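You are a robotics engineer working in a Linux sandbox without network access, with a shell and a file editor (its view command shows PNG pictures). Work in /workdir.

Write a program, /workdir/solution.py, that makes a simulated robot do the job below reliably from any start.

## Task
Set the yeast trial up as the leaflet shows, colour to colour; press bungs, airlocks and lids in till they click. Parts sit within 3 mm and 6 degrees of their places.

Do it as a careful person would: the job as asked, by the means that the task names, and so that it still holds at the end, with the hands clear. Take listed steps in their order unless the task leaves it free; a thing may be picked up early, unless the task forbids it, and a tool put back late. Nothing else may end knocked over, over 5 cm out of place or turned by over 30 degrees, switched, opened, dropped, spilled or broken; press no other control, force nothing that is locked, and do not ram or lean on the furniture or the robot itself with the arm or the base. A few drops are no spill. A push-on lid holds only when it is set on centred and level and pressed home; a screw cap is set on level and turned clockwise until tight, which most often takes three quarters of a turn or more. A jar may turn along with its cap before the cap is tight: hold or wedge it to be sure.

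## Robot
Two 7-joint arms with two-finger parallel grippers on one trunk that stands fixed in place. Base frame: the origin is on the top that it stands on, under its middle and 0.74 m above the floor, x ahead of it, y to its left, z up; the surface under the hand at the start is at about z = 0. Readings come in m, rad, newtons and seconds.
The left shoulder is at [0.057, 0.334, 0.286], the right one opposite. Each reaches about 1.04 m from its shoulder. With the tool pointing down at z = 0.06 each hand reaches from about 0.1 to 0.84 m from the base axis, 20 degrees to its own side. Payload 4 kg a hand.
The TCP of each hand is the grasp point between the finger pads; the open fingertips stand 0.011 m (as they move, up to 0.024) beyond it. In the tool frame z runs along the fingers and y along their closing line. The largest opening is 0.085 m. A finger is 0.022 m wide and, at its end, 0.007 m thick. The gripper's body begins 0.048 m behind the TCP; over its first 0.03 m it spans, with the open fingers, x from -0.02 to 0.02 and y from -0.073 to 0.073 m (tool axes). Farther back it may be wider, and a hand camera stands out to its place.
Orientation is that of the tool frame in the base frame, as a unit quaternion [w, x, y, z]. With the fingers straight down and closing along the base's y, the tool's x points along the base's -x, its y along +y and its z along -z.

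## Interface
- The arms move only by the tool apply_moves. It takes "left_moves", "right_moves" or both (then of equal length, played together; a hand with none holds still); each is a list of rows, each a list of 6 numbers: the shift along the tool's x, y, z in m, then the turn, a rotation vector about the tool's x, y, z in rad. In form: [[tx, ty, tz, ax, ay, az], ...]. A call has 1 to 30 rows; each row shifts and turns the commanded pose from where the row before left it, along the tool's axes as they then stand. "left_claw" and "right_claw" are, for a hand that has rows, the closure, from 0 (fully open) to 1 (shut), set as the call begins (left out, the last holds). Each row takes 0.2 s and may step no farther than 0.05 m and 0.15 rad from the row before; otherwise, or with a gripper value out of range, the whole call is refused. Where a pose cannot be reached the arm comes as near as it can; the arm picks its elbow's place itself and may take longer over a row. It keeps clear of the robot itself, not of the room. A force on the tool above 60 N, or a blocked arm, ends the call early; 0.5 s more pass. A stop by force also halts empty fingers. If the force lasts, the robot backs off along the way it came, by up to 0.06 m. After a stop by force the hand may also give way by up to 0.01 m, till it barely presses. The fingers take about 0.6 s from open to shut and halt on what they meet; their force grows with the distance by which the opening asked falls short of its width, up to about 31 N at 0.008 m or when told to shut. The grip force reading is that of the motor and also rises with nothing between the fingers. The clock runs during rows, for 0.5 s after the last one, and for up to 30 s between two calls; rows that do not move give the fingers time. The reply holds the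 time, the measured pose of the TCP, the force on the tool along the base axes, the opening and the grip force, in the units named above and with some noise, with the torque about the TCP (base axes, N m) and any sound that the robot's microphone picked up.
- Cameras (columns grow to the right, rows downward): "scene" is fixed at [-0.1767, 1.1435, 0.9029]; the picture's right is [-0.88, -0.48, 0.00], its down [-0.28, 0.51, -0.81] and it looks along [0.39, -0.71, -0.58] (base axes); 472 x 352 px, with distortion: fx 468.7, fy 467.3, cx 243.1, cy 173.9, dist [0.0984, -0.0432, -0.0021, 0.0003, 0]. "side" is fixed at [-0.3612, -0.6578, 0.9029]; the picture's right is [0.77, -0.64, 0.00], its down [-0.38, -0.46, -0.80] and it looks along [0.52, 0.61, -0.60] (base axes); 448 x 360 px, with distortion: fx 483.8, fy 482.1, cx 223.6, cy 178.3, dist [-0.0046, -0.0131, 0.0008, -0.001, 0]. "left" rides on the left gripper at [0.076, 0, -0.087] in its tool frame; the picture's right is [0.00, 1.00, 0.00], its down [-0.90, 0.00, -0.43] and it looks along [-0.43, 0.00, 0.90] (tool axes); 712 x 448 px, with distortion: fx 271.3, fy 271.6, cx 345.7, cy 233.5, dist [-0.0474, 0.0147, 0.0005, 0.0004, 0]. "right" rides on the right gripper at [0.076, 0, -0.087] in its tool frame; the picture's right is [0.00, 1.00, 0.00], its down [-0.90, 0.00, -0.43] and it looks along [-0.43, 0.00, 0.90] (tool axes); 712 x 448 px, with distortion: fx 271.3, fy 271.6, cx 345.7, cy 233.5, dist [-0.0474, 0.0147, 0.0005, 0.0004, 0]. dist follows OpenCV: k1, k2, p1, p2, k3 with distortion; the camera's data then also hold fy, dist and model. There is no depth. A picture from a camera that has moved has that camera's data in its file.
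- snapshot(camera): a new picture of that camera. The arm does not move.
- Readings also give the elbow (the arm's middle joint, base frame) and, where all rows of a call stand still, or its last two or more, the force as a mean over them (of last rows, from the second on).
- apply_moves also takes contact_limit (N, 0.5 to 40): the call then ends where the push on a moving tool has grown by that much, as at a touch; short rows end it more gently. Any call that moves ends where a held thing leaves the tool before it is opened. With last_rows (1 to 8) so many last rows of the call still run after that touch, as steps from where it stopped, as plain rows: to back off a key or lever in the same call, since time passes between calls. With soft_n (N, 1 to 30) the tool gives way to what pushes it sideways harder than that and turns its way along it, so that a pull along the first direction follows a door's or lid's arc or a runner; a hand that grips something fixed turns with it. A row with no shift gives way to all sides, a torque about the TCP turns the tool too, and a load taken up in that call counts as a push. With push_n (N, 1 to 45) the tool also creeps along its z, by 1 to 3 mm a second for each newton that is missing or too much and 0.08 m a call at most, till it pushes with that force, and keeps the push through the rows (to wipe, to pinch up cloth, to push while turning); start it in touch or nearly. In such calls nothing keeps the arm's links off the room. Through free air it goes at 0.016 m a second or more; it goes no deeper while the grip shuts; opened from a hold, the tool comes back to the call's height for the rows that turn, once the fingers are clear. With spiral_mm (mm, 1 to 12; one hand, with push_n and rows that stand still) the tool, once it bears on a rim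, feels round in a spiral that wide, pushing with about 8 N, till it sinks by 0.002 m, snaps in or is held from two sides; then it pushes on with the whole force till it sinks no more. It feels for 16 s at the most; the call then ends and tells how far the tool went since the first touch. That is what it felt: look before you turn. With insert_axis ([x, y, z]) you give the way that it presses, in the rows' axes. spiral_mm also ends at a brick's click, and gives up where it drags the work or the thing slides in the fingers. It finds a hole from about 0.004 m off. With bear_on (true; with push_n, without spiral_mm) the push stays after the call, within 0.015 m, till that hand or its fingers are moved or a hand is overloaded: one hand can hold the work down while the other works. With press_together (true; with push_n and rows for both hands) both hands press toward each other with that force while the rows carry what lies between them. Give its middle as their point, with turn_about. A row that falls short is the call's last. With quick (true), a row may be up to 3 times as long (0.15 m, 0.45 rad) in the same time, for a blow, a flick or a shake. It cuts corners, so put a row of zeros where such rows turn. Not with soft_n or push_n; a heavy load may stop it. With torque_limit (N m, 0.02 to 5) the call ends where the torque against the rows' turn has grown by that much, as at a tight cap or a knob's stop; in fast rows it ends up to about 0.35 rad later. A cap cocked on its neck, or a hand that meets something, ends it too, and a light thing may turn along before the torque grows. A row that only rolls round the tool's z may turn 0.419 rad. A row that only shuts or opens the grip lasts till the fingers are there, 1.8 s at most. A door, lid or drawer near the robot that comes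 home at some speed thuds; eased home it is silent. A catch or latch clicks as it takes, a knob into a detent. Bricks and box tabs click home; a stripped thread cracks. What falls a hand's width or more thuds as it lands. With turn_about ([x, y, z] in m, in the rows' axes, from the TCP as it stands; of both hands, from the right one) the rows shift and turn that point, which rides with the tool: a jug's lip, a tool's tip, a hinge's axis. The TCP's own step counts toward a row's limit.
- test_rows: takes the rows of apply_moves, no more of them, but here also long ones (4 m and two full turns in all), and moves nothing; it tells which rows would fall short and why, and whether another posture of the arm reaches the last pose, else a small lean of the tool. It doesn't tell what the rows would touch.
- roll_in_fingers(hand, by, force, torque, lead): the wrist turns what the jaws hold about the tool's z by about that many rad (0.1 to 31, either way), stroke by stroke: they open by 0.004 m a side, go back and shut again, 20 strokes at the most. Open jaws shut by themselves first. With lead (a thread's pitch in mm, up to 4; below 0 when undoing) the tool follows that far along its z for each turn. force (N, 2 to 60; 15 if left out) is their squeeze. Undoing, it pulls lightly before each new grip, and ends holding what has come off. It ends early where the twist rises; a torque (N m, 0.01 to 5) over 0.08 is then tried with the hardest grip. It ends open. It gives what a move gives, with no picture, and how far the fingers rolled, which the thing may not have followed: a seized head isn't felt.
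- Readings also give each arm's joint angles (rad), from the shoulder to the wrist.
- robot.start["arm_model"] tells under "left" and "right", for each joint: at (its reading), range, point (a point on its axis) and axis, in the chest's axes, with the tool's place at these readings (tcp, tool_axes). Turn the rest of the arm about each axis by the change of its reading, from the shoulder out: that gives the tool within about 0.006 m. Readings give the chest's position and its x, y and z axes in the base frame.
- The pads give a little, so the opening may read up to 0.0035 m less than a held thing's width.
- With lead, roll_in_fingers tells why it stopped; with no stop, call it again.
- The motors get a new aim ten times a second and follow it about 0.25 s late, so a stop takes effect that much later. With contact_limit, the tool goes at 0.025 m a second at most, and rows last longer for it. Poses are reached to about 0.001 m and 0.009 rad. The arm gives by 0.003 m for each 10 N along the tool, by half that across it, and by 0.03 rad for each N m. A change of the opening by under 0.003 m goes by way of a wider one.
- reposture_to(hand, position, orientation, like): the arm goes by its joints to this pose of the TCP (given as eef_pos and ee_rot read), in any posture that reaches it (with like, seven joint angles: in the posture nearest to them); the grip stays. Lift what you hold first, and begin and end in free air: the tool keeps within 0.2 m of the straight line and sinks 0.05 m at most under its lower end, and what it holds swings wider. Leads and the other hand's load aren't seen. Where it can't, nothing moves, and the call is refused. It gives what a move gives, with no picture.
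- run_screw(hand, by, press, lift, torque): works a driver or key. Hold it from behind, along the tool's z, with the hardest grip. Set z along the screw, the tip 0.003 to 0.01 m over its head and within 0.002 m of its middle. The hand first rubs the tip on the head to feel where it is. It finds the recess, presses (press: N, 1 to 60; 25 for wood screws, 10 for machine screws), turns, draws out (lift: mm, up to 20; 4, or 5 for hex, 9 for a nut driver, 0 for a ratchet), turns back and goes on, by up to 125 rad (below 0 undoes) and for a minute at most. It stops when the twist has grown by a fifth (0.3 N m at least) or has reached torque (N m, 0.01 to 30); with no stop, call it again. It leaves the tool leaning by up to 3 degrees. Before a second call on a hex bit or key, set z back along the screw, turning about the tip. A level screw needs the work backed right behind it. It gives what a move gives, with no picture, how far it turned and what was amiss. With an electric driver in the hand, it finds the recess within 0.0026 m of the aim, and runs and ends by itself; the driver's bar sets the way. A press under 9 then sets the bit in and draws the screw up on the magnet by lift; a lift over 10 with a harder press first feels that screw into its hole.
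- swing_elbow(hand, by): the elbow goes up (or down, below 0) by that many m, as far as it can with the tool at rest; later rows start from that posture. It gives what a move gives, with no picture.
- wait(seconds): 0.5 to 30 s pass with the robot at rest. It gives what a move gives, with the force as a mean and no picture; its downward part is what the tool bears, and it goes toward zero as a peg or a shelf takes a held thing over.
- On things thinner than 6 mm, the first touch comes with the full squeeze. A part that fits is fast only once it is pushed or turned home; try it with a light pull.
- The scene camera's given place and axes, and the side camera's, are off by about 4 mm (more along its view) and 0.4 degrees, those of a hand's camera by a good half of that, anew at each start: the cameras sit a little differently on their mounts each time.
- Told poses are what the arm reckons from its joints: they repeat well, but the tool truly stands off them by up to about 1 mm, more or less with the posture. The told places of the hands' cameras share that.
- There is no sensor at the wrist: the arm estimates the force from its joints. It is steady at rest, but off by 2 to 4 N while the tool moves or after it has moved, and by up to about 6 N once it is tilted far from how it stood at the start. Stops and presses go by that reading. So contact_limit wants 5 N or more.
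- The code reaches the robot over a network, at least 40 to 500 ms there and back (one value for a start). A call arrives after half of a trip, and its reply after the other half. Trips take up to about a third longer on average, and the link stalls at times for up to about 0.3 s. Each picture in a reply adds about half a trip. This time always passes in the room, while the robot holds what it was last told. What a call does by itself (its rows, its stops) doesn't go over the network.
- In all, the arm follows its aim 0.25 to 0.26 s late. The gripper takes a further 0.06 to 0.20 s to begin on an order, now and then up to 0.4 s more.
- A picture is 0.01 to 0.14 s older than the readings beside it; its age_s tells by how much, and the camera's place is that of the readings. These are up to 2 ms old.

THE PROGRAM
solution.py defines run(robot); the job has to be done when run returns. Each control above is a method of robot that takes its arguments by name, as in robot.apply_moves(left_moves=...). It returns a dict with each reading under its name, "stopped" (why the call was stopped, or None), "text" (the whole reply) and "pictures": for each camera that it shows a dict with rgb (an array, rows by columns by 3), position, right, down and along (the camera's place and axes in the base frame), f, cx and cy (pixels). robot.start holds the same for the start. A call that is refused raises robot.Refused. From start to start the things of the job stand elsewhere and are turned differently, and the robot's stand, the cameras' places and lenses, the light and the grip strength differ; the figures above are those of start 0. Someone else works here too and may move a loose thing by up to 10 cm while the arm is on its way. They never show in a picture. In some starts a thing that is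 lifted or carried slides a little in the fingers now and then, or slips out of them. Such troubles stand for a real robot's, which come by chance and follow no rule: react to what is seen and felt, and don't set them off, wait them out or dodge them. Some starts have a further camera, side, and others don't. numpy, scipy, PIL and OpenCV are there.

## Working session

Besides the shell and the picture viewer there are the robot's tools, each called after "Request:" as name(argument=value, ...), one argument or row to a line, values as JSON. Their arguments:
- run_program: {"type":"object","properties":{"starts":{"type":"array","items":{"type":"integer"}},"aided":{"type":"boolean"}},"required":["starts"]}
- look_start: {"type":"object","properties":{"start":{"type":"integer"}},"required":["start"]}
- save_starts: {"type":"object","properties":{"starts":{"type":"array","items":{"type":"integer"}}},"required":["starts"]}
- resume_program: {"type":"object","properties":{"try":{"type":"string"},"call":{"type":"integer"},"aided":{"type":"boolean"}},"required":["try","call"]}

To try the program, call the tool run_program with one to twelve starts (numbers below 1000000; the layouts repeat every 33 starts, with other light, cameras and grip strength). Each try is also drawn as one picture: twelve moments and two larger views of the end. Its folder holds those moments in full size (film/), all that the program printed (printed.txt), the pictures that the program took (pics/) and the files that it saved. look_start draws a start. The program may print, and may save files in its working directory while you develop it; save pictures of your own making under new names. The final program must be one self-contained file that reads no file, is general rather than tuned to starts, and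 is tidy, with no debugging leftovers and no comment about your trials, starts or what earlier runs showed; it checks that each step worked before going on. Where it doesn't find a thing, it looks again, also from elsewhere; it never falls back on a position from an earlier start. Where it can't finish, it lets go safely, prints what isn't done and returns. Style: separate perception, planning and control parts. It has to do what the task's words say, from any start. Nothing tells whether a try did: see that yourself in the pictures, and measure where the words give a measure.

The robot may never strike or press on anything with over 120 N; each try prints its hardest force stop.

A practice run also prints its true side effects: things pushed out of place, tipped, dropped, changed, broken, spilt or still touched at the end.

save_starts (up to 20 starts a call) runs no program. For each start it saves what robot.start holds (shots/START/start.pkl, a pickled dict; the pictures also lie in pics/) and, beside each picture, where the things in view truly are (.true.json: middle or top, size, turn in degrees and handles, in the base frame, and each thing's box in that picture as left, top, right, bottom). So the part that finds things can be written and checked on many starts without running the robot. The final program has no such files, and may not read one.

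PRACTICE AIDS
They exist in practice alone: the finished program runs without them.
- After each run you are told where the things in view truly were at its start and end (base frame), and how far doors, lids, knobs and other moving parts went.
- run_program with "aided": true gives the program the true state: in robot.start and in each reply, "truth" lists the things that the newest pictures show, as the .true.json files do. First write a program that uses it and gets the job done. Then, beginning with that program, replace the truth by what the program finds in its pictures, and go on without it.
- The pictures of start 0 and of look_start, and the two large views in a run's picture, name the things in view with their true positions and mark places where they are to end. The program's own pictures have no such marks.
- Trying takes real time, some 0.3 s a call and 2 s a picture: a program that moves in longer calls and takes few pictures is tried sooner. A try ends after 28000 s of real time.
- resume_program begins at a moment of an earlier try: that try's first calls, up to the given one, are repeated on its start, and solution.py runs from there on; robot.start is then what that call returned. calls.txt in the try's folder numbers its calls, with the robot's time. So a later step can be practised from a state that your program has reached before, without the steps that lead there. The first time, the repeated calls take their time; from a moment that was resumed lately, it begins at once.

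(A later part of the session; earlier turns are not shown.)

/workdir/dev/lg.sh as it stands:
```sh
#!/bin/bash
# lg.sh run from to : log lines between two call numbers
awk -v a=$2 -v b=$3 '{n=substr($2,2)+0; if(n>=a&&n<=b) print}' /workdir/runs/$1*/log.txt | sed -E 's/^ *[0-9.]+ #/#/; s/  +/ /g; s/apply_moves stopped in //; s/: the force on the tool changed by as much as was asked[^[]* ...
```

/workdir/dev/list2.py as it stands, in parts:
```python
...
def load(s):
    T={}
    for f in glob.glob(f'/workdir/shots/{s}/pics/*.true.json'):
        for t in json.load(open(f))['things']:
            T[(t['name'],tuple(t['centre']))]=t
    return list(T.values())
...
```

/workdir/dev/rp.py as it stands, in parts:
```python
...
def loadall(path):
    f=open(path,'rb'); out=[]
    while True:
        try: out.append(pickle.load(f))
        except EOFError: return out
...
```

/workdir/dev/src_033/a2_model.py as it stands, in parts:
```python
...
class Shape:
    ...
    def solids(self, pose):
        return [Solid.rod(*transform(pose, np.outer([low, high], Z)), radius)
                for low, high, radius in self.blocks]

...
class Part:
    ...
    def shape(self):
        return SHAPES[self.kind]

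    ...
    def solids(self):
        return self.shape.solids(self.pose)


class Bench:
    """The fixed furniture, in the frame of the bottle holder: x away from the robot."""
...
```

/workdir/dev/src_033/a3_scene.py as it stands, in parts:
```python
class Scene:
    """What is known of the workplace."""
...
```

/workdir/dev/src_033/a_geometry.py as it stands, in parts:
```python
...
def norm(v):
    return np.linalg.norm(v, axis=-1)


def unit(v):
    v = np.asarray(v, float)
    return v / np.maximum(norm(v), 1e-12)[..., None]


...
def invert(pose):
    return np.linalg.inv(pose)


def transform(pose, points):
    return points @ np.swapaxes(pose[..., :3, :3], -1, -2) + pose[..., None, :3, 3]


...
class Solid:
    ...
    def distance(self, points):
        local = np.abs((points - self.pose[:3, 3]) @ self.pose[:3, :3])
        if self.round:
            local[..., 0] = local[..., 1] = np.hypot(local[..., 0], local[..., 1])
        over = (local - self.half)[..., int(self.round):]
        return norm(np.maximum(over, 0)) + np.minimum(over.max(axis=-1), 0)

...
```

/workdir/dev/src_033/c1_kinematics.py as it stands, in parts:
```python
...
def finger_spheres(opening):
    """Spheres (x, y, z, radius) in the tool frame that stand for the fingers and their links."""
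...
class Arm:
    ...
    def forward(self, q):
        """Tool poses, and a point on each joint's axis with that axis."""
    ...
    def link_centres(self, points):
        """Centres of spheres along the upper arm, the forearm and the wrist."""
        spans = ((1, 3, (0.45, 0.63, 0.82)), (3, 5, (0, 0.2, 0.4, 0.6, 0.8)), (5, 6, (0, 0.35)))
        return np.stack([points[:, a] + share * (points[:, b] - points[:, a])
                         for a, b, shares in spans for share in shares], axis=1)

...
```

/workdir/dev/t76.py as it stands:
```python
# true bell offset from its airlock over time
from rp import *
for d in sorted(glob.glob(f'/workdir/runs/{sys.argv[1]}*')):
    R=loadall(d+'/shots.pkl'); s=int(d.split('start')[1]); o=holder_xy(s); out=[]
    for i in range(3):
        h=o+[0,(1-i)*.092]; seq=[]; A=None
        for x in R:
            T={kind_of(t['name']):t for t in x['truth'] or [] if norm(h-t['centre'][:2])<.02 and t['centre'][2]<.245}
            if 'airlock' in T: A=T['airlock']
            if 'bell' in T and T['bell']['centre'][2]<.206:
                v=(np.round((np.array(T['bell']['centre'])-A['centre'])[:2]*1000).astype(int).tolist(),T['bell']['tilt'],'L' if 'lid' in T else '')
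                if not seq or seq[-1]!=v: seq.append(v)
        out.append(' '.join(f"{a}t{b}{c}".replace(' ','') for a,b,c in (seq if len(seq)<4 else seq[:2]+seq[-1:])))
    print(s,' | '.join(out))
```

```bash
cd /workdir/dev; export OPENBLAS_NUM_THREADS=1; python t76.py 038 2>&1 | tail -30; W=190 ./lg.sh 038_start213 413 640; W=190 ./lg.sh 038_start213 0 412 | grep -v "refit\|hand \|stack" | head -90
```

```text
213 [0,1]t0 [0,0]t0 [2,1]t0 | [1,1]t0 [1,0]t0L [1,0]t0L | [0,-1]t0 [-1,-6]t17 [-2,-2]t0
251 [-1,0]t0 [0,0]t0L | [-1,2]t0 [-1,2]t0L | [0,1]t0 [-1,2]t0L
26 [0,0]t0 [0,-1]t0L | [0,0]t0 [0,0]t0L | [0,-1]t0 [0,-1]t0L
29 [-1,0]t0 [-1,-1]t0L | [0,0]t0 [0,0]t0L | [0,1]t0 [0,1]t0L
42 [1,-1]t0 [1,0]t0L | [0,-1]t0 [0,-1]t0L | [0,0]t0 [0,0]t0L
47 [-1,0]t0 [-1,-1]t0L [-1,0]t0L | [0,1]t0 [0,1]t0L | [0,1]t0 [0,0]t0L
48 [0,2]t0 [-1,2]t0 [-1,2]t0 | [-1,0]t0 [-1,-1]t0L [0,-2]t0L | [1,1]t0 [3,0]t0 [2,0]t0
59 [-1,2]t0 [-1,2]t0L | [-3,2]t0 [-3,2]t0L | [0,0]t0 [1,-1]t0L
60 [-1,0]t0 [0,0]t0L | [0,0]t0 [0,0]t0L | [0,0]t0 [0,0]t0L
61 [0,0]t0 [0,0]t0L | [0,0]t0 [1,0]t0L [0,-1]t0L | [-1,0]t0 [-1,0]t0L
62 [1,-1]t0 [1,-1]t0L | [0,2]t0 [0,2]t0L [-1,2]t0L | [-1,0]t0 [-1,0]t0L
77 [-1,0]t0 [-1,0]t0L | [0,0]t0 [0,1]t0L | [1,2]t0 [1,2]t0L
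#413 stack --bell 1 s0.60 top [399.8,-62.7,222.1] err[-1,0.3,0.1] tilt0/0
#413 == y-lid right FIT yellow c0.0 phi-0 h26 lean0 w38/38 [581.9,-315.5,6.4] cpu61
#416 refit y-lid True err[0.8,0.4,-0.5] tilt0/0
#418 refit y-lid True err[0.8,0.3,-0.5] tilt0/0
#421 grip 37.9
#423 hand y-lid s0.77 d [0.1,-0.1,0.9] 0.1deg err[-0.4,0.5,-1.4] tilt0/0
#425 hand y-lid s0.66 d [0,-0,0] 0.0deg err[-0,-0.6,-0.8] tilt0/0
#427 hand y-lid s0.67 d [0,-0,0] 0.0deg err[-0.3,-0,-0.6] tilt0/0
#427 stack y-airlock 2 s0.41 top [399.9,29.7,237.5] err[0.1,1,0.5] tilt0/0
#429 hand y-lid s0.69 d [0,-0.1,-0] 0.0deg err[0.1,-0.4,-0.5] tilt0/0
#429 stack y-airlock 3 s0.43 top [400.2,29.9,238.1] err[0.3,1.3,1.1] tilt1/0
#432 steady [-0.1,0.1,-0.1]
#441 heard: snap
#441 press lid True lag 6.9 F [-3,1,12] w 37.9
#442 insert y-lid True off [0.4,-0.1,-1.9] F [-2,2,1]
#445 stack y-lid 1 s0.79 top [399.7,29.7,239.7] err[-0.3,-0.3,-0.8] tilt0/0
#445 == r-lid right DOWN c2.1 phi45 h27 lean15 w38/38 [512.5,-255.6,15.3] cpu64
#446 reposture right True
#448 refit r-lid True err[0.3,0.3,0.3] tilt33/32
#450 refit r-lid True err[0.4,0.2,0.2] tilt32/32
#453 grip 37.9
#455 hand r-lid s0.71 d [0,-0,0.1] -0.0deg err[0.2,-0.4,-0.2] tilt32/31
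#457 heard: pop
#457 reposture right True
#458 reposture right True
#459 hand r-lid s0.78 d [0,-0,0] -0.0deg err[0.5,0.5,-0] tilt0/1
#464 refit r-lid True err[-0.9,-0.3,-0.5] tilt0/0
#466 stack r-bung 1 s0.83 top [399.2,122.4,168.8] err[0.2,0.3,-0.2] tilt0/0
#474 press bung False lag 9.6 F [-5,-4,17] w 26.0
#477 AGAIN r-bung False
#481 stack r-airlock 1 s0.49 top [398.6,123.2,237.4] err[-0.2,0.2,0.4] tilt0/0
#490 press airlock False lag 5.4 F [0,-2,14] w 31.9
#493 AGAIN r-airlock False
#497 stack r-bung 1 s0.83 top [399.5,122.3,168.6] err[0.4,-0.7,-0.4] tilt0/0
#504 heard: pop
#505 heard: snap
#505 press bung True lag 9.3 F [-6,-2,16] w 26.0
#508 AGAIN r-bung True
#512 stack r-airlock 1 s0.48 top [398.9,123.2,237.1] err[0,0.3,0.1] tilt0/0
#522 press airlock False lag 5.8 F [1,-2,12] w 31.9
#525 AGAIN r-airlock False
#529 stack r-bung 1 s0.84 top [399,122.7,168.5] err[-0.1,-0.3,-0.5] tilt0/0
#537 press bung False lag 9.6 F [-3,-3,18] w 26.0
#540 AGAIN r-bung False
#544 stack r-airlock 1 s0.47 top [398.7,123.1,236.9] err[-0.1,0,-0.1] tilt0/0
#554 press airlock False lag 5.3 F [1,1,12] w 31.9
#557 AGAIN r-airlock False
#561 stack y-bung 1 s0.85 top [400.1,29.3,168.7] err[0,-0.7,-0.3] tilt0/0
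#568 press bung False lag 8.2 F [-5,-2,14] w 26.0
#569 heard: pop
#571 AGAIN y-bung False
#573 stack y-airlock 1 s0.47 top [400.9,28.9,237.3] err[1.9,-0.9,-0.7] tilt0/0
#582 press airlock False lag 5.5 F [-3,-0,9] w 31.2
#585 AGAIN y-airlock False
#589 stack y-lid 1 s0.84 top [398.7,29.6,240.2] err[-0.3,-0.4,-1.3] tilt0/0
#604 press lid False lag 2.3 F [1,-2,11] w 36.7
#606 AGAIN y-lid False
#608 stack b-bung 1 s0.34 top [400.6,-66,168.4] err[2.6,-2,-3.6] tilt0/17
#617 press bung False lag 6.9 F [-4,-1,18] w 25.2
#620 AGAIN b-bung False
#624 stack b-airlock 1 s0.37 top [401.1,-62.2,238.2] err[1,0.7,0.2] tilt0/0
#633 press airlock False lag 5.5 F [-3,-0,10] w 31.6
#636 AGAIN b-airlock False
#13 mount right 6 [1.6,2.6,-0.3] [0.31 0.47]
#24 mount left 5 [-1,-1.1,3] [0.3 0.44]
#25 reposture left True
#27 discover 12 ['r-bottle err[0.3,0.5,-0.6] tilt0/0','y-bottle err[0.1,0.7,-0.5] tilt0/0','b-bottle err[0.5,0.6,-0.6] tilt0/0','r-airlock err[0.7,0.7,-0.2] tilt90/90','y-airlock err[0.9,0.4
#27 bench [400.9,30.7,-0] ('red','yellow','blue')
#27 == y-airlock left DOWN c0.8 phi110 h-7 lean20 w7/7 [499.9,-113.6,27.8] cpu6
#28 reposture left True
#35 grip 7.6
#41 STOPPED row 6 (left hand) touch [216,-76.7,37.7] F [0,0,3] q [1.2,0.73,-0.03,1.78,0.07,0.73,0.29]
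#44 == --bell right DOWN c0.1 phi15 h36 lean15 w20/20 [480.2,68.5,30] cpu11
#47 reposture right True
#54 grip 19.6
#63 == y-bottle left FIT yellow c0.0 phi-0 h140 lean0 w32/32 [482.1,438.7,79.5] cpu16
#72 grip 32.4
#78 holder [399.8,30.8,-1.7]
#80 holder [399.7,30.8,-1.6]
#85 steady [-0.1,-0.2,0.7]
#88 STOPPED row 7 (left hand) touch [400.3,29.9,160.4] F [1,-0,-0] q [0.83,0.5,0.16,1.71,-0.1,0.94,0.16]
#88 insert y-bottle True off [0.3,-0.5,1.1] F [1,-0,-0]
#91 == r-bottle right FIT red c0.0 phi0 h140 lean0 w32/32 [294.3,280.5,79.4] cpu21
#99 grip 32.4
#105 holder [399.3,30.2,-0.7]
#107 holder [399.3,30.2,-0.9]
#112 steady [0.1,-0.1,0.5]
#115 STOPPED row 7 (right hand) touch [399.8,122.6,160.3] F [-1,-0,1] q [0.94,0.73,0.04,1.27,-0.03,1.15,0.15]
#115 insert r-bottle True off [0,-0.1,0.5] F [-1,-0,1]
#118 == b-bottle right FIT blue c0.0 phi0 h140 lean0 w32/32 [224.5,76.6,79.4] cpu26
#125 grip 32.9
#131 holder [400.2,30.7,0.5]
#133 holder [400.2,30.6,0.9]
#137 steady [0,-0.1,-0]
#140 insert b-bottle True off [0.7,-0.2,-1.5] F [-2,0,3]
#143 == y-bung left FIT yellow c0.1 phi0 h43 lean0 w27/27 [350,438.8,27] cpu31
#151 grip 27.1
#163 steady [0.1,-0.2,0.3]
#168 heard: snap
#168 press bung True lag 3.4 F [-2,1,9] w 27.1
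#169 insert y-bung True off [-0.2,-0.3,0.5] F [-1,0,2]
#172 == r-bung right FIT red c0.9 phi15 h45 lean15 w27/27 [263.4,355.7,27] cpu35
#181 grip 26.8
#190 steady [-0.2,-0.3,-0.2]
#195 heard: snap
#195 press bung True lag 3.3 F [-1,-1,6] w 26.8
#196 insert r-bung True off [0.2,-0.6,0] F [-0,1,1]
#199 == b-bung left FIT blue c1.1 phi15 h45 lean15 w27/27 [529.4,307.7,15] cpu38
#202 reposture left True
#209 grip 27.1
#218 steady [-0.1,0.1,-0.3]
#223 heard: snap
#223 press bung True lag 2.5 F [0,2,7] w 27.1
#223 insert b-bung True off [-0.1,-0.4,0.6] F [0,2,7]
#226 == y-airlock left FIT yellow c1.1 phi75 h51 lean15 w32/32 [216.1,-26.8,27.9] cpu40
#233 grip 31.6
#246 steady [0.7,0.2,0.1]
#253 heard: snap
#253 press airlock True lag -0.4 F [0,-2,4] w 31.6
#253 insert y-airlock True off [0.5,0.4,0.1] F [0,-2,4]
#256 == r-airlock left FIT red c0.6 phi60 h68 lean30 w32/32 [307.7,-82.3,27.8] cpu43
#264 grip 31.2
#268 reposture left True
#274 steady [-0.3,0.2,0.3]
#282 heard: snap
#282 press airlock True lag 0.7 F [-0,-5,4] w 31.2
#282 insert r-airlock True off [-0.1,-0.2,-0] F [-0,-5,4]
#285 == b-airlock left FIT blue c0.9 phi60 h55 lean30 w32/32 [384.1,-316.7,27.8] cpu46
#287 reposture left True
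#294 grip 31.6
#297 reposture left True
#308 steady [-0.6,-0.1,-0.2]
#316 heard: snap
#316 press airlock True lag 1.2 F [-1,-4,7] w 31.6
#316 insert b-airlock True off [-0.4,-0.1,0.3] F [-1,-4,7]
#319 == --bell right FIT yellow c0.0 phi0 h50 lean0 w20/20 [229.2,180.1,30] cpu51
#328 grip 19.9
#341 steady [0.4,-0.2,0.6]
#347 steady [-0.2,0.3,0.5]
#347 insert --bell True off [-0.2,0.3,0.5] F [0,2,2]
#351 == --bell left FIT red c0.0 phi-0 h50 lean0 w20/20 [177.4,-163.6,29.9] cpu55
#359 grip 19.9
#372 steady [0.4,-0.4,0.1]
#378 steady [0.3,0.7,-0.3]
#378 insert --bell True off [0.3,0.7,-0.3] F [-1,0,2]
#382 == --bell left FIT blue c1.4 phi15 h52 lean15 w20/20 [207.5,-379.5,29.9] cpu59
#389 grip 19.9
#391 REFUSED reposture_to it found no way there; nothing moved
#392 reposture left True
#393 reposture left True
#403 steady [0.3,-0.6,-0.5]
#409 steady [-0.2,0.1,0.5]
#409 insert --bell True off [-0.2,0.1,0.5] F [1,0,1]
```

```bash
cd /workdir/dev; cat rp.py; cat ../src/c1_kinematics.py; W=190 ./lg.sh 038_start48 440 520 | grep -v "refit\|hand \|stack" | head -20
```

```text
from common import *
exec(source())
def loadall(path):
    f=open(path,'rb'); out=[]
    while True:
        try: out.append(pickle.load(f))
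        except EOFError: return out
def rdir(r): return glob.glob(f'/workdir/runs/{r}*')[0]
def shots(r):
    R=loadall(rdir(r)+'/shots.pkl'); M={}
    for x in R:
        if x['mount'] is not None: M[x['hand']]=x['mount'],x['wood']
    for h in HANDS:
        if h not in M:
            X_=[x for x in R if x['hand']==h]; P=[dict(x['pic'],rgb=cv2.imdecode(x['pic']['rgb'],1)) for x in X_]; m=find_mount(P)[0]
            M[h]=m,wood_chroma([View(p,x['tool']@m,[Solid(*o) for o in x['occ']]) for p,x in zip(P,X_)])
    for x in R:
        if x['hand'] in M: x['mount'],x['wood']=M[x['hand']]
    return R
def view_of(x):
    p=dict(x['pic']); p['rgb']=cv2.imdecode(p['rgb'],1)
    v=View(p,x['tool']@x['mount'],[Solid(*o) for o in x['occ']]); v.tool=x['tool']; v.classify(x['wood']); v.rec=x; return v
def survey_of(r):
    R=shots(r); k=next((i for i,x in enumerate(R) if x['parts']),len(R)); return [view_of(x) for x in R[:min(k,12)]],R
def truths(recs):
    T=[]
    for x in recs:
        for t in x['truth'] or []:
            if kind_of(t['name']) and not any(u['name']==t['name'] and norm(np.array(u['centre'])-t['centre'])<0.01 for u in T): T.append(t)
    return T
def crop(v,pt,half=40,z=4,img=None):
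    px=v.project(np.array(pt)[None])[0][0]; M=np.array([[z,0,half*z-px[0]*z],[0,z,half*z-px[1]*z]])
    return cv2.warpAffine(np.ascontiguousarray(v.rgb[...,::-1] if img is None else img),M,(2*half*z,2*half*z),flags=cv2.INTER_CUBIC),M
def draw(im,M,v,kind,colour,pose,col=(0,255,0),solids=()):
    p=part_outline(kind,colour,solids)(pose,v)[0]
    for q in v.project(p)[0]: cv2.circle(im,tuple(np.round(M@np.append(q,1)).astype(int)),1,col,-1)
def lookimg(v):
    L=v.looks.astype(int); return np.clip(np.dstack([L[...,2]+L[...,3]*.6,L[...,1]+L[...,3]*.6,L[...,0]+L[...,1]+L[...,3]*.6]),0,255).astype(np.uint8)
# =============================================================================
# Planning
# =============================================================================


def finger_spheres(opening):
    """Spheres (x, y, z, radius) in the tool frame that stand for the fingers and their links."""
    side, tip = opening / 2, fingertip_reach(opening)
    rows = [(x, side + y, tip, 0) for x in (-0.011, -0.004, 0.004, 0.011) for y in (0, 0.007)]
    rows += [(x, side + y, tip - back, 0) for x in (-0.011, 0.011) for y in (0, 0.012) for back in (0.007, 0.02)]
    rows += [(x, side + 0.007, tip - back, 0.007) for x in (-0.005, 0.005) for back in (0.012, 0.024, 0.036)]
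    joint = np.array([0, side + 0.018, tip - 0.053, 0.013])
    knuckle = np.array([0, *(np.interp(opening, (0, 0.048, 0.085), values) for values in
                             ((0.048, 0.054, 0.055), (-0.064, -0.076, -0.087))), 0.014])
    links = np.linspace(joint, knuckle, 3)
    rows += [*links, *(link + (x, 0.005, 0, -0.005) for link in links for x in (-0.008, 0.008))]
    rows += [(x, side + 0.002, tip - 0.052, 0.01) for x in (-0.01, 0.01)]
    return np.vstack([rows, np.array(rows) * [1, -1, 1, 1]])


HAND_SPHERES = np.array([
    (0, -0.022, -0.08, 0.022), (0, 0, -0.08, 0.022), (0, 0.022, -0.08, 0.022),                  # palm
    (0, 0, -0.115, 0.042), (0, 0, -0.15, 0.046), (0, 0, -0.19, 0.05), (0, 0, -0.23, 0.05),      # wrist
    (0.082, 0, -0.1, 0.026), (0.05, 0, -0.118, 0.022), (-0.037, 0, -0.1, 0.026),                # camera
    (0.05, -0.022, -0.175, 0.036), (0.05, 0.022, -0.175, 0.036)])


class Arm:
    """Kinematics of one arm.  The methods work on whole batches of postures."""

    LINK_RADIUS = 0.06

    def __init__(self, start, hand):
        model = start["arm_model"][hand]
        chest = np.array(start["chest axes"], float)
        origin = np.array(start["chest position"])
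        self.zero = np.array(model["at"])
        self.low, self.high = np.array(model["range"]).T
        self.points = np.array(model["point"]) @ chest + origin
        self.axes = unit(np.array(model["axis"]) @ chest)
        tool_axes = np.array(model["tool_axes"]) @ chest
        self.tool = frame(np.array(model["tcp"]) @ chest + origin, tool_axes[2], tool_axes[0])
        self.skews = np.array([np.cross(np.eye(3), axis) for axis in self.axes])
        self.foot = self.points[0] * [1, 1, 0]
        self.rest = np.array([0, 0.35, 0, 1.5, 0, 1.3, 0])

    def forward(self, q):
        """Tool poses, and a point on each joint's axis with that axis."""
        change = np.atleast_2d(q) - self.zero
        sin, cos = np.sin(change)[..., None, None], np.cos(change)[..., None, None]
        turns = np.eye(3) + sin * self.skews + (1 - cos) * (self.skews @ self.skews)
        pose = np.tile(np.eye(4), (len(change), 1, 1))
        points, axes = np.empty((2, len(change), 7, 3))
        for i in range(7):
            points[:, i] = pose[:, :3, :3] @ self.points[i] + pose[:, :3, 3]
            axes[:, i] = pose[:, :3, :3] @ self.axes[i]
            pose[:, :3, :3] = pose[:, :3, :3] @ turns[:, i]
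            pose[:, :3, 3] = points[:, i] - pose[:, :3, :3] @ self.points[i]
        return pose @ self.tool, points, axes

    def solve(self, q, goals, rounds=6, any_roll=False):
        """Postures near q for these poses, by least joint motion, and which were reached."""
        q = np.array(np.broadcast_to(q, (len(goals), 7)))
        for i in range(rounds + 1):
            pose, points, axes = self.forward(q)
            if any_roll:
                turn = np.cross(pose[:, :3, 2], goals[:, :3, 2])
                turn = unit(turn) * angle_between(pose[:, :3, 2], goals[:, :3, 2])[:, None]
            else:
                turn = rotation_vector(goals[:, :3, :3] @ np.swapaxes(pose[:, :3, :3], 1, 2))
            error = np.hstack([goals[:, :3, 3] - pose[:, :3, 3], turn])
            if i == rounds or np.all(np.abs(error) < 2e-4):
                break
            rates = np.concatenate([np.cross(axes, pose[:, None, :3, 3] - points), axes], axis=2)
            square = np.swapaxes(rates, 1, 2) @ rates + 0.02 ** 2 * np.eye(6)
            step = (rates @ np.linalg.solve(square, error[..., None]))[..., 0]
            q += step * np.minimum(1, 0.4 / (np.abs(step).max(axis=1, keepdims=True) + 1e-9))
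            q[:, :6] = np.clip(q[:, :6], self.low[:6], self.high[:6])
        if any_roll:
            roll = np.arctan2(dot(np.cross(pose[:, :3, 0], goals[:, :3, 0]), axes[:, 6]),
                              dot(pose[:, :3, 0], goals[:, :3, 0]))
            q[:, 6] = (q[:, 6] + roll + np.pi) % (2 * np.pi) - np.pi
        return q, (norm(error) < 0.002) & (self.room(q) > 0.04)

    def posture(self, goals):
        """The elbow-up postures for these poses, and which were reached."""
        return self.solve(self.rest, goals, rounds=20, any_roll=True)

    def follow(self, q, poses):
        """The postures that one arm passes as it tracks the poses, or None where it can't."""
        postures = []
        for pose in poses:
            q, reached = self.solve(q, pose[None])
            if not reached[0]:
                return None
            postures.append(q[0])
        return np.array(postures)

    def alike(self, a, b):
        """Whether two postures for one pose have the elbow and the wrist about the same."""
        elbows = self.forward([a, b])[1][:, 3]
        return norm(elbows[0] - elbows[1]) < 0.07 and np.abs(a - b)[3:].max() < 0.45

    def room(self, q):
        """How far the nearest joint is from its limit; a stretched elbow counts as one."""
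        return np.minimum(np.minimum(q - self.low, self.high - q).min(axis=-1), q[..., 3] - 0.25)

    def link_centres(self, points):
        """Centres of spheres along the upper arm, the forearm and the wrist."""
        spans = ((1, 3, (0.45, 0.63, 0.82)), (3, 5, (0, 0.2, 0.4, 0.6, 0.8)), (5, 6, (0, 0.35)))
        return np.stack([points[:, a] + share * (points[:, b] - points[:, a])
                         for a, b, shares in spans for share in shares], axis=1)

    def column(self, margin=0.0):
        return Solid.rod(self.foot, self.foot + 0.34 * Z, 0.052 + margin)

    def solids(self, q):
        """The arm with its hand, as an obstacle."""
        (pose,), (points,), _ = self.forward(q)
        tcp, along = pose[:3, 3], pose[:3, 2]
        links = [Solid.rod(points[a] - 0.05 * unit(points[b] - points[a]),
                           points[b] + 0.05 * unit(points[b] - points[a]), self.LINK_RADIUS)
                 for a, b in ((1, 3), (3, 5))]
        return links + [Solid.rod(points[5], tcp - 0.1 * along, self.LINK_RADIUS),
                        Solid.box(pose, (-0.06, -0.078, -0.21), (0.105, 0.078, -0.045)),
                        Solid.box(pose, (-0.02, -0.075, -0.05), (0.02, 0.075, 0.026))]


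#452 steady [-0.1,0.8,0.2]
#461 heard: snap
#461 press lid True lag 6.3 F [-2,-2,11] w 37.6
#462 insert y-lid True off [-0.1,0.8,-1.5] F [-2,-2,1]
#465 == r-lid right DOWN c2.1 phi45 h27 lean16 w38/38 [512.8,-254.7,15] cpu70
#466 reposture right True
#473 grip 38.0
#477 heard: pop
#477 reposture right True
#478 reposture right True
#494 press bung False lag 9.6 F [-3,-3,15] w 26.0
#497 AGAIN r-bung False
#510 press airlock False lag 5.6 F [-1,2,16] w 31.9
#512 heard: pop
#513 AGAIN r-airlock False
```

```bash
cd /workdir/dev; export OPENBLAS_NUM_THREADS=1; cat > t82.py <<'EOF'
from rp import *
C=loadall('/workdir/runs/038_start213/calls.pkl')
for n,name,k,r in C:
    if 453<=n<=458:
        print(n,name,{a:(np.round(b,3).tolist() if a in('position','like','orientation') else (len(b) if 'moves' in a else b)) for a,b in k.items()},'->',r['time_s'],r['right_eef_pos'],r['right_joint angles'],r['right_elbow'],r['right_wrist_force'])
        if name=='reposture_to': print([l for l in r['text'].splitlines() if not l.startswith(('left','right','chest'))])
EOF
python t82.py
```

```text
453 apply_moves {'right_moves': 1, 'right_claw': 1.0} -> 682.5 [0.516, -0.2588, 0.0363] [-0.087, 0.674, -0.159, 2.028, -0.363, 0.255, -2.615] [0.3201, -0.3579, 0.6151] [-1.2, 1.3, 1.4]
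454 apply_moves {'right_moves': 5} -> 684.1 [0.5166, -0.2588, 0.1071] [-0.045, 0.51, -0.098, 1.981, -0.314, 0.461, -2.698] [0.2639, -0.345, 0.654] [-0.3, 1.7, 0.9]
456 apply_moves {'right_moves': 5} -> 686.4 [0.4163, -0.2588, 0.2263] [-0.003, 0.093, -0.042, 2.093, -0.264, 0.763, -2.796] [0.098, -0.3359, 0.7049] [-1.6, 0.8, 0.3]
457 reposture_to {'hand': 'right', 'position': [0.138, 0.035, 0.228], 'orientation': [0.37, 0.239, 0.892, -0.099], 'like': [1.345, 0.731, -0.763, 1.597, 0.812, 1.794, 0.306]} -> 696.2 [0.138, 0.0351, 0.2287] [1.353, 0.724, -0.744, 1.593, 0.803, 1.785, 0.319] [0.1258, -0.062, 0.6041] [-1.2, 0.2, 2.9]
['time_s: 696.2', 'heard: pop']
458 reposture_to {'hand': 'right', 'position': [0.238, 0.035, 0.108], 'orientation': [0.37, 0.239, 0.892, -0.099], 'like': [1.394, 0.81, -0.31, 1.748, 0.866, 1.328, 0.409]} -> 698.3 [0.2388, 0.035, 0.1078] [1.389, 0.815, -0.318, 1.745, 0.871, 1.335, 0.405] [0.1207, -0.0311, 0.5757] [-1.9, 1.0, 1.4]
['time_s: 698.3']
```

```bash
cd /workdir/dev; export OPENBLAS_NUM_THREADS=1; cat > t83.py <<'EOF'
from rp import *
rows=[]
for d in sorted(glob.glob('/workdir/runs/03[28]_*')+glob.glob('/workdir/runs/02[5-7]_*')):
    if not os.path.exists(d+'/calls.pkl'): continue
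    S=sorted(glob.glob(d+'/state*.pkl'))
    if not S: continue
    st=pickle.load(open(S[0],'rb')); arms={h:Arm(st['model'],h) for h in HANDS}
    C=loadall(d+'/calls.pkl')
    for (n0,_,_,r0),(n,name,k,r) in zip(C,C[1:]):
        if name!='reposture_to': continue
        h=k['hand']; q0=np.array(r0[h+'_joint angles']); q1=np.array(r[h+'_joint angles'])
        P=arms[h].forward(np.linspace(q0,q1,40))[0][:,:3,3]
        u=unit(P[-1]-P[0]); t=np.clip((P-P[0])@u,0,norm(P[-1]-P[0])); dev=norm(P-P[0]-t[:,None]*u).max(); sink=min(P[0,2],P[-1,2])-P[:,2].min()
        rows.append((d[-12:],n,n-n0,r['time_s']-r0['time_s'],np.abs(q1-q0).max(),np.abs(q1-q0)[:4].max(),norm(np.diff(P,axis=0)).sum(),dev,sink,np.abs(q1-k['like']).max(),'pop' in r['text']))
print(len(rows))
A=np.array([r[2:] for r in rows],float)
m=A[:,0]==1
X_=np.c_[np.ones(m.sum()),A[m,2],A[m,4]]
import matplotlib; matplotlib.use('Agg'); import matplotlib.pyplot as plt
f,ax=plt.subplots(1,3,figsize=(15,5))
ax[0].scatter(A[m,2],A[m,1],c=A[m,5],s=10); ax[0].set_xlabel('max dq')
ax[1].scatter(A[m,4],A[m,1],c=A[m,5],s=10); ax[1].set_xlabel('path len')
ax[2].scatter(A[m,5],A[m,1],c=A[m,6],s=10); ax[2].set_xlabel('dev')
plt.savefig('/tmp/p.png')
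for r in rows:
    if r[-1] or r[-2]>0.2 or (r[2]==1 and r[3]>7): print(r[0],r[1],np.round(r[2:],2).tolist())
EOF
python t83.py
```

```text
785Traceback (most recent call last):
  File "/workdir/dev/t83.py", line 19, in <module>
    import matplotlib; matplotlib.use('Agg'); import matplotlib.pyplot as plt
    ^^^^^^^^^^^^^^^^^
ModuleNotFoundError: No module named 'matplotlib'
```

```bash
cd /workdir/dev; export OPENBLAS_NUM_THREADS=1; python - <<'EOF'
s=open('t83.py').read()
a=s.index('import matplotlib'); b=s.index('for r in rows:')
s=s[:a]+'''
for lo in np.arange(0,6,.5):
    k=m&(A[:,2]>=lo)&(A[:,2]<lo+.5)
    if k.any(): print('dq',lo,k.sum(),np.percentile(A[k,1],[0,25,50,75,100]).round(1))
print('dev pct',np.percentile(A[:,5],[50,90,99,100]).round(3),'sink',np.percentile(A[:,6],[50,90,99,100]).round(3))
'''+s[b:].replace('r[3]>7','r[3]>6.5 or r[7]>.16')
open('t83.py','w').write(s)
EOF
python t83.py
```

```text
785
dq 0.0 19 [1.9 2.  2.1 2.6 3.2]
dq 0.5 75 [2.2 2.8 3.  3.4 4.5]
dq 1.0 70 [3.6 4.3 4.8 5.1 7.8]
dq 1.5 48 [5.  5.6 6.  6.4 9.2]
dq 2.0 37 [6.  7.2 7.6 7.8 8.3]
dq 2.5 21 [ 8.3  8.4  8.9  9.3 10.3]
dq 3.0 15 [ 9.8 10.  10.1 10.5 11.1]
dq 3.5 4 [11.4 11.5 11.6 11.6 11.7]
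dq 4.0 4 [12.6 12.8 13.  13.1 13.5]
dq 4.5 1 [15.8 15.8 15.8 15.8 15.8]
dev pct [0.036 0.118 0.201 0.286] sink [0.    0.013 0.088 0.09 ]
/025_start33 52 [1.0, 8.3, 2.55, 0.9, 0.5, 0.07, 0.0, 0.01, 0.0]
/025_start33 63 [1.0, 9.8, 3.11, 1.29, 0.77, 0.16, 0.0, 0.03, 0.0]
/025_start37 18 [1.0, 7.2, 2.07, 0.97, 0.17, 0.05, 0.0, 0.02, 0.0]
/025_start38 120 [1.0, 10.8, 3.01, 1.55, 0.52, 0.08, 0.03, 0.0, 0.0]
/025_start41 94 [1.0, 7.6, 2.25, 0.39, 0.25, 0.02, 0.0, 0.0, 0.0]
/025_start41 102 [1.0, 8.7, 2.71, 0.8, 0.55, 0.08, 0.0, 0.02, 0.0]
/025_start44 205 [1.0, 8.3, 2.27, 0.8, 0.38, 0.05, 0.0, 0.02, 0.0]
/025_start44 216 [1.0, 8.4, 2.55, 1.14, 0.47, 0.09, 0.0, 0.01, 0.0]
/025_start44 234 [1.0, 7.1, 1.69, 1.29, 0.3, 0.08, 0.01, 0.01, 0.0]
/025_start44 286 [1.0, 7.2, 1.68, 0.9, 0.24, 0.07, 0.01, 0.01, 0.0]
/025_start46 54 [1.0, 8.3, 2.62, 0.86, 0.51, 0.07, 0.0, 0.05, 0.0]
/025_start53 282 [1.0, 8.3, 2.35, 0.19, 0.15, 0.0, 0.0, 0.03, 0.0]
/025_start53 283 [1.0, 7.8, 2.31, 0.19, 0.14, 0.0, 0.0, 0.07, 0.0]
/025_start54 30 [2.0, 14.8, 2.85, 1.59, 0.75, 0.19, 0.0, 0.01, 0.0]
/025_start55 76 [1.0, 13.5, 4.41, 1.06, 0.35, 0.06, 0.0, 0.05, 0.0]
/025_start55 87 [1.0, 7.2, 2.24, 0.49, 0.16, 0.02, 0.0, 0.01, 0.0]
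/025_start55 267 [1.0, 6.6, 1.77, 1.23, 0.63, 0.11, 0.0, 0.01, 0.0]
/026_start71 115 [1.0, 11.1, 3.48, 0.28, 0.18, 0.01, 0.0, 0.02, 0.0]
/026_start71 133 [1.0, 11.1, 3.06, 1.57, 0.52, 0.07, 0.03, 0.01, 0.0]
/026_start73 112 [1.0, 9.9, 2.66, 1.38, 0.4, 0.07, 0.03, 0.01, 0.0]
/026_start74 46 [1.0, 7.1, 2.06, 1.55, 0.78, 0.18, 0.0, 0.02, 0.0]
/026_start74 64 [1.0, 9.0, 2.72, 0.8, 0.55, 0.08, 0.0, 0.03, 0.0]
/026_start74 75 [1.0, 9.3, 2.82, 1.35, 0.68, 0.11, 0.0, 0.01, 0.0]
/026_start75 42 [1.0, 11.5, 3.64, 0.61, 0.32, 0.06, 0.01, 0.04, 0.0]
/026_start75 50 [1.0, 12.9, 4.2, 0.19, 0.2, 0.02, 0.01, 0.06, 0.0]
/026_start79 41 [1.0, 11.6, 3.8, 0.46, 0.34, 0.02, 0.01, 0.02, 0.0]
/026_start79 50 [1.0, 8.4, 2.66, 0.83, 0.51, 0.07, 0.0, 0.04, 0.0]
/026_start86 384 [1.0, 7.8, 1.49, 1.22, 0.25, 0.09, 0.05, 0.01, 0.0]
/026_start86 508 [1.0, 7.7, 2.15, 0.85, 0.32, 0.05, 0.0, 0.0, 0.0]
/026_start87 28 [1.0, 6.6, 1.94, 1.94, 0.82, 0.2, 0.0, 0.0, 0.0]
/026_start94 248 [1.0, 9.2, 1.61, 1.46, 0.27, 0.08, 0.0, 0.02, 0.0]
/026_start94 327 [1.0, 7.3, 2.25, 1.71, 0.27, 0.11, 0.0, 0.01, 0.0]
027_start104 121 [1.0, 8.8, 2.74, 1.05, 0.66, 0.14, 0.0, 0.06, 0.0]
027_start104 253 [1.0, 10.5, 3.12, 0.88, 0.28, 0.02, 0.0, 0.01, 0.0]
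027_start104 377 [1.0, 6.8, 2.01, 0.49, 0.16, 0.0, 0.0, 0.02, 0.0]
027_start104 378 [1.0, 6.6, 2.01, 0.5, 0.1, 0.01, 0.0, 0.05, 0.0]
027_start104 386 [1.0, 8.9, 2.79, 0.75, 0.11, 0.04, 0.02, 0.01, 0.0]
027_start106 289 [1.0, 8.4, 2.59, 0.9, 0.43, 0.07, 0.0, 0.01, 0.0]
027_start106 346 [1.0, 12.6, 4.05, 0.68, 0.08, 0.01, 0.0, 0.04, 0.0]
027_start108 41 [1.0, 11.7, 3.65, 0.61, 0.32, 0.06, 0.01, 0.03, 0.0]
027_start108 90 [1.0, 9.0, 2.77, 0.84, 0.39, 0.06, 0.0, 0.0, 0.0]
027_start108 521 [1.0, 3.9, 1.01, 0.81, 0.23, 0.04, 0.0, 0.28, 0.0]
027_start108 596 [1.0, 5.7, 1.53, 1.53, 0.75, 0.19, 0.0, 0.03, 0.0]
027_start111 17 [1.0, 5.5, 1.52, 0.71, 0.08, 0.01, 0.0, 0.2, 0.0]
027_start111 189 [1.0, 6.6, 1.69, 0.73, 0.38, 0.11, 0.04, 0.01, 0.0]
027_start113 306 [1.0, 7.6, 2.3, 1.64, 0.31, 0.05, 0.02, 0.01, 0.0]
027_start119 278 [1.0, 8.3, 2.35, 0.19, 0.15, 0.0, 0.0, 0.01, 0.0]
027_start119 279 [1.0, 7.8, 2.33, 0.19, 0.14, 0.0, 0.0, 0.06, 0.0]
027_start119 479 [1.0, 10.3, 2.65, 1.5, 0.38, 0.06, 0.0, 0.01, 0.0]
027_start119 665 [1.0, 7.9, 2.14, 0.83, 0.32, 0.05, 0.0, 0.01, 0.0]
027_start120 28 [1.0, 6.1, 1.94, 1.94, 0.83, 0.2, 0.0, 0.02, 0.0]
027_start120 382 [1.0, 6.7, 2.01, 2.01, 0.89, 0.28, 0.0, 0.01, 0.0]
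027_start120 401 [1.0, 6.7, 1.85, 1.0, 0.23, 0.03, 0.0, 0.01, 0.0]
027_start123 29 [1.0, 4.7, 1.48, 1.48, 0.75, 0.16, 0.0, 0.01, 0.0]
027_start123 36 [1.0, 9.0, 2.6, 0.87, 0.54, 0.08, 0.0, 0.01, 0.0]
027_start123 47 [1.0, 9.9, 3.19, 1.22, 0.74, 0.15, 0.0, 0.01, 0.0]
027_start124 37 [1.0, 7.7, 2.37, 0.8, 0.37, 0.06, 0.0, 0.01, 0.0]
027_start124 297 [1.0, 10.0, 3.18, 0.38, 0.12, 0.01, 0.0, 0.07, 0.0]
027_start127 244 [1.0, 9.1, 1.6, 1.45, 0.27, 0.08, 0.0, 0.01, 0.0]
027_start127 326 [2.0, 7.4, 2.33, 2.33, 0.61, 0.23, 0.0, 0.17, 0.0]
027_start127 458 [1.0, 8.5, 2.67, 0.27, 0.1, 0.01, 0.0, 0.05, 0.0]
027_start130 38 [1.0, 7.9, 2.35, 0.4, 0.25, 0.02, 0.0, 0.02, 0.0]
032_start151 84 [1.0, 15.8, 4.77, 1.5, 0.62, 0.14, 0.0, 0.15, 0.0]
032_start151 296 [2.0, 7.7, 1.81, 0.37, 0.52, 0.18, 0.01, 0.02, 0.0]
032_start156 48 [1.0, 8.5, 2.62, 0.87, 0.54, 0.08, 0.0, 0.01, 0.0]
032_start156 59 [1.0, 10.1, 3.19, 1.22, 0.74, 0.15, 0.0, 0.03, 0.0]
032_start174 42 [1.0, 11.4, 3.64, 0.59, 0.32, 0.06, 0.01, 0.03, 0.0]
032_start174 50 [1.0, 13.0, 4.24, 0.19, 0.2, 0.02, 0.01, 0.03, 0.0]
032_start179 50 [1.0, 7.5, 2.33, 1.36, 0.88, 0.21, 0.0, 0.04, 0.0]
032_start185 275 [1.0, 7.9, 2.36, 0.2, 0.15, 0.0, 0.0, 0.01, 0.0]
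032_start185 276 [1.0, 7.6, 2.34, 0.19, 0.15, 0.0, 0.0, 0.05, 0.0]
032_start185 520 [1.0, 7.8, 2.15, 0.89, 0.33, 0.05, 0.0, 0.01, 0.0]
032_start186 28 [1.0, 7.1, 2.0, 2.0, 0.83, 0.2, 0.0, 0.0, 0.0]
032_start186 296 [1.0, 7.7, 1.24, 0.98, 0.22, 0.06, 0.01, 0.0, 0.0]
032_start186 325 [2.0, 6.0, 1.47, 0.53, 0.51, 0.16, 0.02, 0.0, 0.0]
032_start186 448 [1.0, 7.2, 2.12, 0.75, 0.12, 0.03, 0.01, 0.01, 0.0]
032_start189 28 [1.0, 5.7, 1.42, 1.42, 0.74, 0.16, 0.0, 0.01, 0.0]
032_start189 46 [1.0, 8.4, 2.62, 0.87, 0.54, 0.08, 0.0, 0.01, 0.0]
032_start189 57 [1.0, 10.1, 3.2, 1.21, 0.73, 0.15, 0.0, 0.01, 0.0]
038_start213 28 [2.0, 13.4, 2.6, 1.56, 0.55, 0.18, 0.0, 0.03, 0.0]
038_start213 287 [1.0, 7.6, 2.37, 1.21, 0.56, 0.08, 0.0, 0.01, 0.0]
038_start213 457 [1.0, 9.8, 3.12, 1.36, 0.41, 0.03, 0.03, 0.02, 1.0]
038_start251 31 [1.0, 7.3, 1.97, 1.61, 0.79, 0.18, 0.0, 0.05, 0.0]
038_start251 359 [1.0, 6.7, 2.09, 2.09, 0.66, 0.18, 0.0, 0.08, 0.0]
038_start251 528 [1.0, 7.6, 2.15, 0.86, 0.32, 0.05, 0.0, 0.02, 0.0]
/038_start26 39 [1.0, 10.0, 3.17, 0.97, 0.18, 0.06, 0.0, 0.02, 0.0]
/038_start26 136 [1.0, 7.7, 2.32, 0.67, 0.26, 0.03, 0.0, 0.03, 0.0]
/038_start26 513 [1.0, 10.5, 3.3, 0.29, 0.26, 0.0, 0.0, 0.04, 0.0]
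/038_start29 55 [1.0, 7.8, 1.57, 0.62, 0.27, 0.04, 0.02, 0.0, 0.0]
/038_start29 274 [1.0, 9.7, 2.76, 0.58, 0.34, 0.04, 0.0, 0.0, 0.0]
/038_start42 83 [1.0, 5.8, 1.92, 1.92, 0.72, 0.19, 0.0, 0.01, 0.0]
/038_start42 84 [1.0, 9.7, 2.75, 0.98, 0.46, 0.08, 0.0, 0.06, 0.0]
/038_start42 276 [1.0, 9.2, 2.83, 1.83, 0.84, 0.22, 0.0, 0.04, 0.0]
/038_start47 43 [1.0, 9.3, 2.63, 0.53, 0.33, 0.04, 0.01, 0.03, 0.0]
/038_start47 314 [2.0, 7.7, 2.14, 0.63, 0.51, 0.18, 0.02, 0.04, 0.0]
/038_start47 347 [2.0, 4.6, 0.94, 0.54, 0.13, 0.01, 0.0, 0.85, 0.0]
/038_start47 447 [1.0, 7.5, 2.27, 1.37, 0.21, 0.04, 0.0, 0.01, 0.0]
/038_start47 465 [1.0, 7.8, 2.39, 0.68, 0.09, 0.03, 0.02, 0.01, 0.0]
/038_start48 27 [2.0, 15.8, 2.25, 1.71, 0.6, 0.2, 0.0, 0.01, 0.0]
/038_start48 307 [1.0, 7.9, 2.36, 1.19, 0.56, 0.08, 0.0, 0.02, 0.0]
/038_start48 477 [1.0, 10.1, 3.1, 1.35, 0.41, 0.03, 0.03, 0.01, 1.0]
/038_start59 38 [1.0, 9.8, 3.12, 1.01, 0.19, 0.06, 0.0, 0.02, 0.0]
/038_start59 132 [1.0, 7.3, 2.28, 0.66, 0.26, 0.03, 0.0, 0.04, 0.0]
/038_start59 540 [1.0, 10.3, 3.29, 0.28, 0.25, 0.0, 0.0, 0.01, 0.0]
/038_start61 40 [1.0, 7.8, 2.43, 1.04, 0.36, 0.03, 0.0, 0.02, 0.0]
/038_start61 344 [2.0, 7.2, 2.06, 2.06, 0.8, 0.29, 0.0, 0.01, 0.0]
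/038_start61 372 [2.0, 6.9, 2.1, 2.1, 0.53, 0.18, 0.0, 0.01, 0.0]
/038_start61 386 [1.0, 6.9, 2.1, 0.58, 0.09, 0.0, 0.0, 0.01, 0.0]
/038_start61 387 [1.0, 6.9, 2.06, 0.61, 0.15, 0.01, 0.0, 0.1, 0.0]
/038_start61 396 [1.0, 7.6, 2.36, 0.74, 0.12, 0.03, 0.01, 0.01, 0.0]
/038_start61 445 [2.0, 7.0, 2.12, 2.12, 0.51, 0.17, 0.0, 0.01, 0.0]
/038_start61 459 [1.0, 6.6, 1.92, 0.74, 0.11, 0.02, 0.0, 0.08, 0.0]
/038_start62 15 [1.0, 5.1, 1.49, 0.59, 0.08, 0.01, 0.0, 0.29, 0.0]
/038_start77 17 [1.0, 5.2, 1.5, 0.66, 0.08, 0.01, 0.0, 0.25, 0.0]
/038_start77 253 [2.0, 6.6, 1.75, 0.35, 0.54, 0.19, 0.01, 0.03, 0.0]
```

```bash
cd /workdir/dev; export OPENBLAS_NUM_THREADS=1; cat > t84.py <<'EOF'
from rp import *
d='/workdir/runs/038_start213'
st=pickle.load(open(d+'/state445.pkl','rb')); arms={h:Arm(st['model'],h) for h in HANDS}
sc=Scene(); sc.bench=Bench(st['bench']); sc.parts=[Part(*p) for p in st['parts']]
C={c[0]:c for c in loadall(d+'/calls.pkl')}
h='right'; q0=np.array(C[456][3][h+'_joint angles']); q1=np.array(C[457][3][h+'_joint angles'])
Q=np.linspace(q0,q1,21); P,pts,_=arms[h].forward(Q)
sol=[s for p in sc.parts if p.placed=='blue' for s in p.solids()]
sp=np.vstack([HAND_SPHERES,finger_spheres(.038)])
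for i in range(len(Q)):
    c=transform(P[i],sp[:,:3]); g=np.min([s.distance(c) for s in sol],axis=0)-sp[:,3]
    lc=arms[h].link_centres(pts[i:i+1])[0]; ga=np.min([s.distance(lc) for s in sol],axis=0)-.06
    top=transform(invert(P[i]),np.array([[.401,-.063,.237]]))[0]
    print(i,P[i,:3,3].round(3),'hand',round(g.min(),3),g.argmin(),'arm',round(ga.min(),3),ga.argmin(),'airlock top in tool',top.round(3))
EOF
python t84.py; ls ../runs/038_start213/film
```

```text
0 [ 0.417 -0.259  0.226] hand 0.138 37 arm 0.265 9 airlock top in tool [-0.024  0.194  0.024]
1 [ 0.401 -0.232  0.218] hand 0.112 37 arm 0.241 9 airlock top in tool [-0.082  0.148  0.012]
2 [ 0.385 -0.208  0.212] hand 0.099 37 arm 0.219 9 airlock top in tool [-0.118  0.09  -0.002]
3 [ 0.367 -0.188  0.206] hand 0.088 9 arm 0.199 9 airlock top in tool [-0.129  0.029 -0.017]
4 [ 0.35  -0.171  0.202] hand 0.07 9 arm 0.181 9 airlock top in tool [-0.117 -0.028 -0.032]
5 [ 0.334 -0.157  0.198] hand 0.058 72 arm 0.166 9 airlock top in tool [-0.087 -0.072 -0.046]
6 [ 0.318 -0.144  0.196] hand 0.034 74 arm 0.156 9 airlock top in tool [-0.043 -0.101 -0.057]
7 [ 0.303 -0.133  0.194] hand 0.028 75 arm 0.15 9 airlock top in tool [ 0.008 -0.109 -0.065]
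8 [ 0.29  -0.123  0.194] hand 0.039 75 arm 0.148 9 airlock top in tool [ 0.057 -0.099 -0.069]
9 [ 0.278 -0.113  0.194] hand 0.041 7 arm 0.152 9 airlock top in tool [ 0.1   -0.07  -0.068]
10 [ 0.267 -0.103  0.195] hand 0.029 7 arm 0.16 9 airlock top in tool [ 0.129 -0.028 -0.062]
11 [ 0.257 -0.093  0.196] hand 0.04 7 arm 0.174 9 airlock top in tool [ 0.142  0.022 -0.052]
12 [ 0.247 -0.082  0.199] hand 0.07 7 arm 0.192 9 airlock top in tool [ 0.136  0.074 -0.037]
13 [ 0.238 -0.069  0.201] hand 0.107 40 arm 0.214 9 airlock top in tool [ 0.113  0.122 -0.017]
14 [ 0.227 -0.056  0.204] hand 0.116 38 arm 0.238 9 airlock top in tool [0.075 0.16  0.006]
15 [ 0.216 -0.042  0.208] hand 0.131 38 arm 0.264 9 airlock top in tool [0.026 0.183 0.033]
16 [ 0.204 -0.027  0.211] hand 0.148 28 arm 0.292 9 airlock top in tool [-0.029  0.19   0.062]
17 [ 0.191 -0.011  0.216] hand 0.164 22 arm 0.318 0 airlock top in tool [-0.085  0.178  0.093]
18 [0.175 0.005 0.22 ] hand 0.184 13 arm 0.317 0 airlock top in tool [-0.135  0.148  0.125]
19 [0.158 0.02  0.224] hand 0.209 13 arm 0.316 0 airlock top in tool [-0.176  0.103  0.157]
20 [0.138 0.036 0.229] hand 0.237 13 arm 0.317 0 airlock top in tool [-0.202  0.047  0.189]
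00_0s.png
01_40s.png
02_76s.png
03_128s.png
04_181s.png
05_225s.png
06_320s.png
07_402s.png
08_555s.png
09_763s.png
10_847s.png
11_962s.png
```

```bash
cd /workdir/dev; export OPENBLAS_NUM_THREADS=1; cat > t85.py <<'EOF'
from rp import *
for d in sorted(glob.glob('/workdir/runs/0*')):
    if not os.path.exists(d+'/calls.pkl'): continue
    C=loadall(d+'/calls.pkl')
    for (n0,_,_,r0),(n,name,k,r) in zip(C,C[1:]):
        if name!='reposture_to' or not r['stopped']: continue
        h=k['hand']; q0=np.array(r0[h+'_joint angles']); q1=np.array(r[h+'_joint angles']); L=np.array(k['like'])
        print(d[-12:],n,r['stopped'][:60],'\n  want',(L-q0).round(2),'\n  frac',((q1-q0)/(L-q0)).round(2))
EOF
python t85.py
```

```text
027_start119 479 stopped (left hand): the held thing left the tool; the comma 
  want [-1.51  0.29  0.53  0.18 -0.43  0.18 -2.65] 
  frac [0.99 1.   1.02 0.99 1.   1.   1.  ]
/038_start47 347 stopped (right hand): the held thing left the tool; the comm 
  want [ 1.25 -0.18 -0.53  0.16  1.73  0.48 -1.77] 
  frac [ 0.43  2.5   0.41  3.02  0.51 -0.76  0.53]
```

```bash
cd /workdir; python - <<'EOF'
import cv2,numpy as np
a=cv2.imread('start0/pics/000_side.png'); b=cv2.imread('runs/033_start213/film/01_45s.png'); c=cv2.imread('runs/033_start213/film/06_533s.png')
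print(a.shape,b.shape)
ims=[cv2.resize(x,None,fx=720/x.shape[0],fy=720/x.shape[0],interpolation=cv2.INTER_CUBIC) for x in (a,c)]
cv2.imwrite('/tmp/s2.png',np.hstack(ims))
EOF
```

```text
(360, 448, 3) (400, 640, 3)
```

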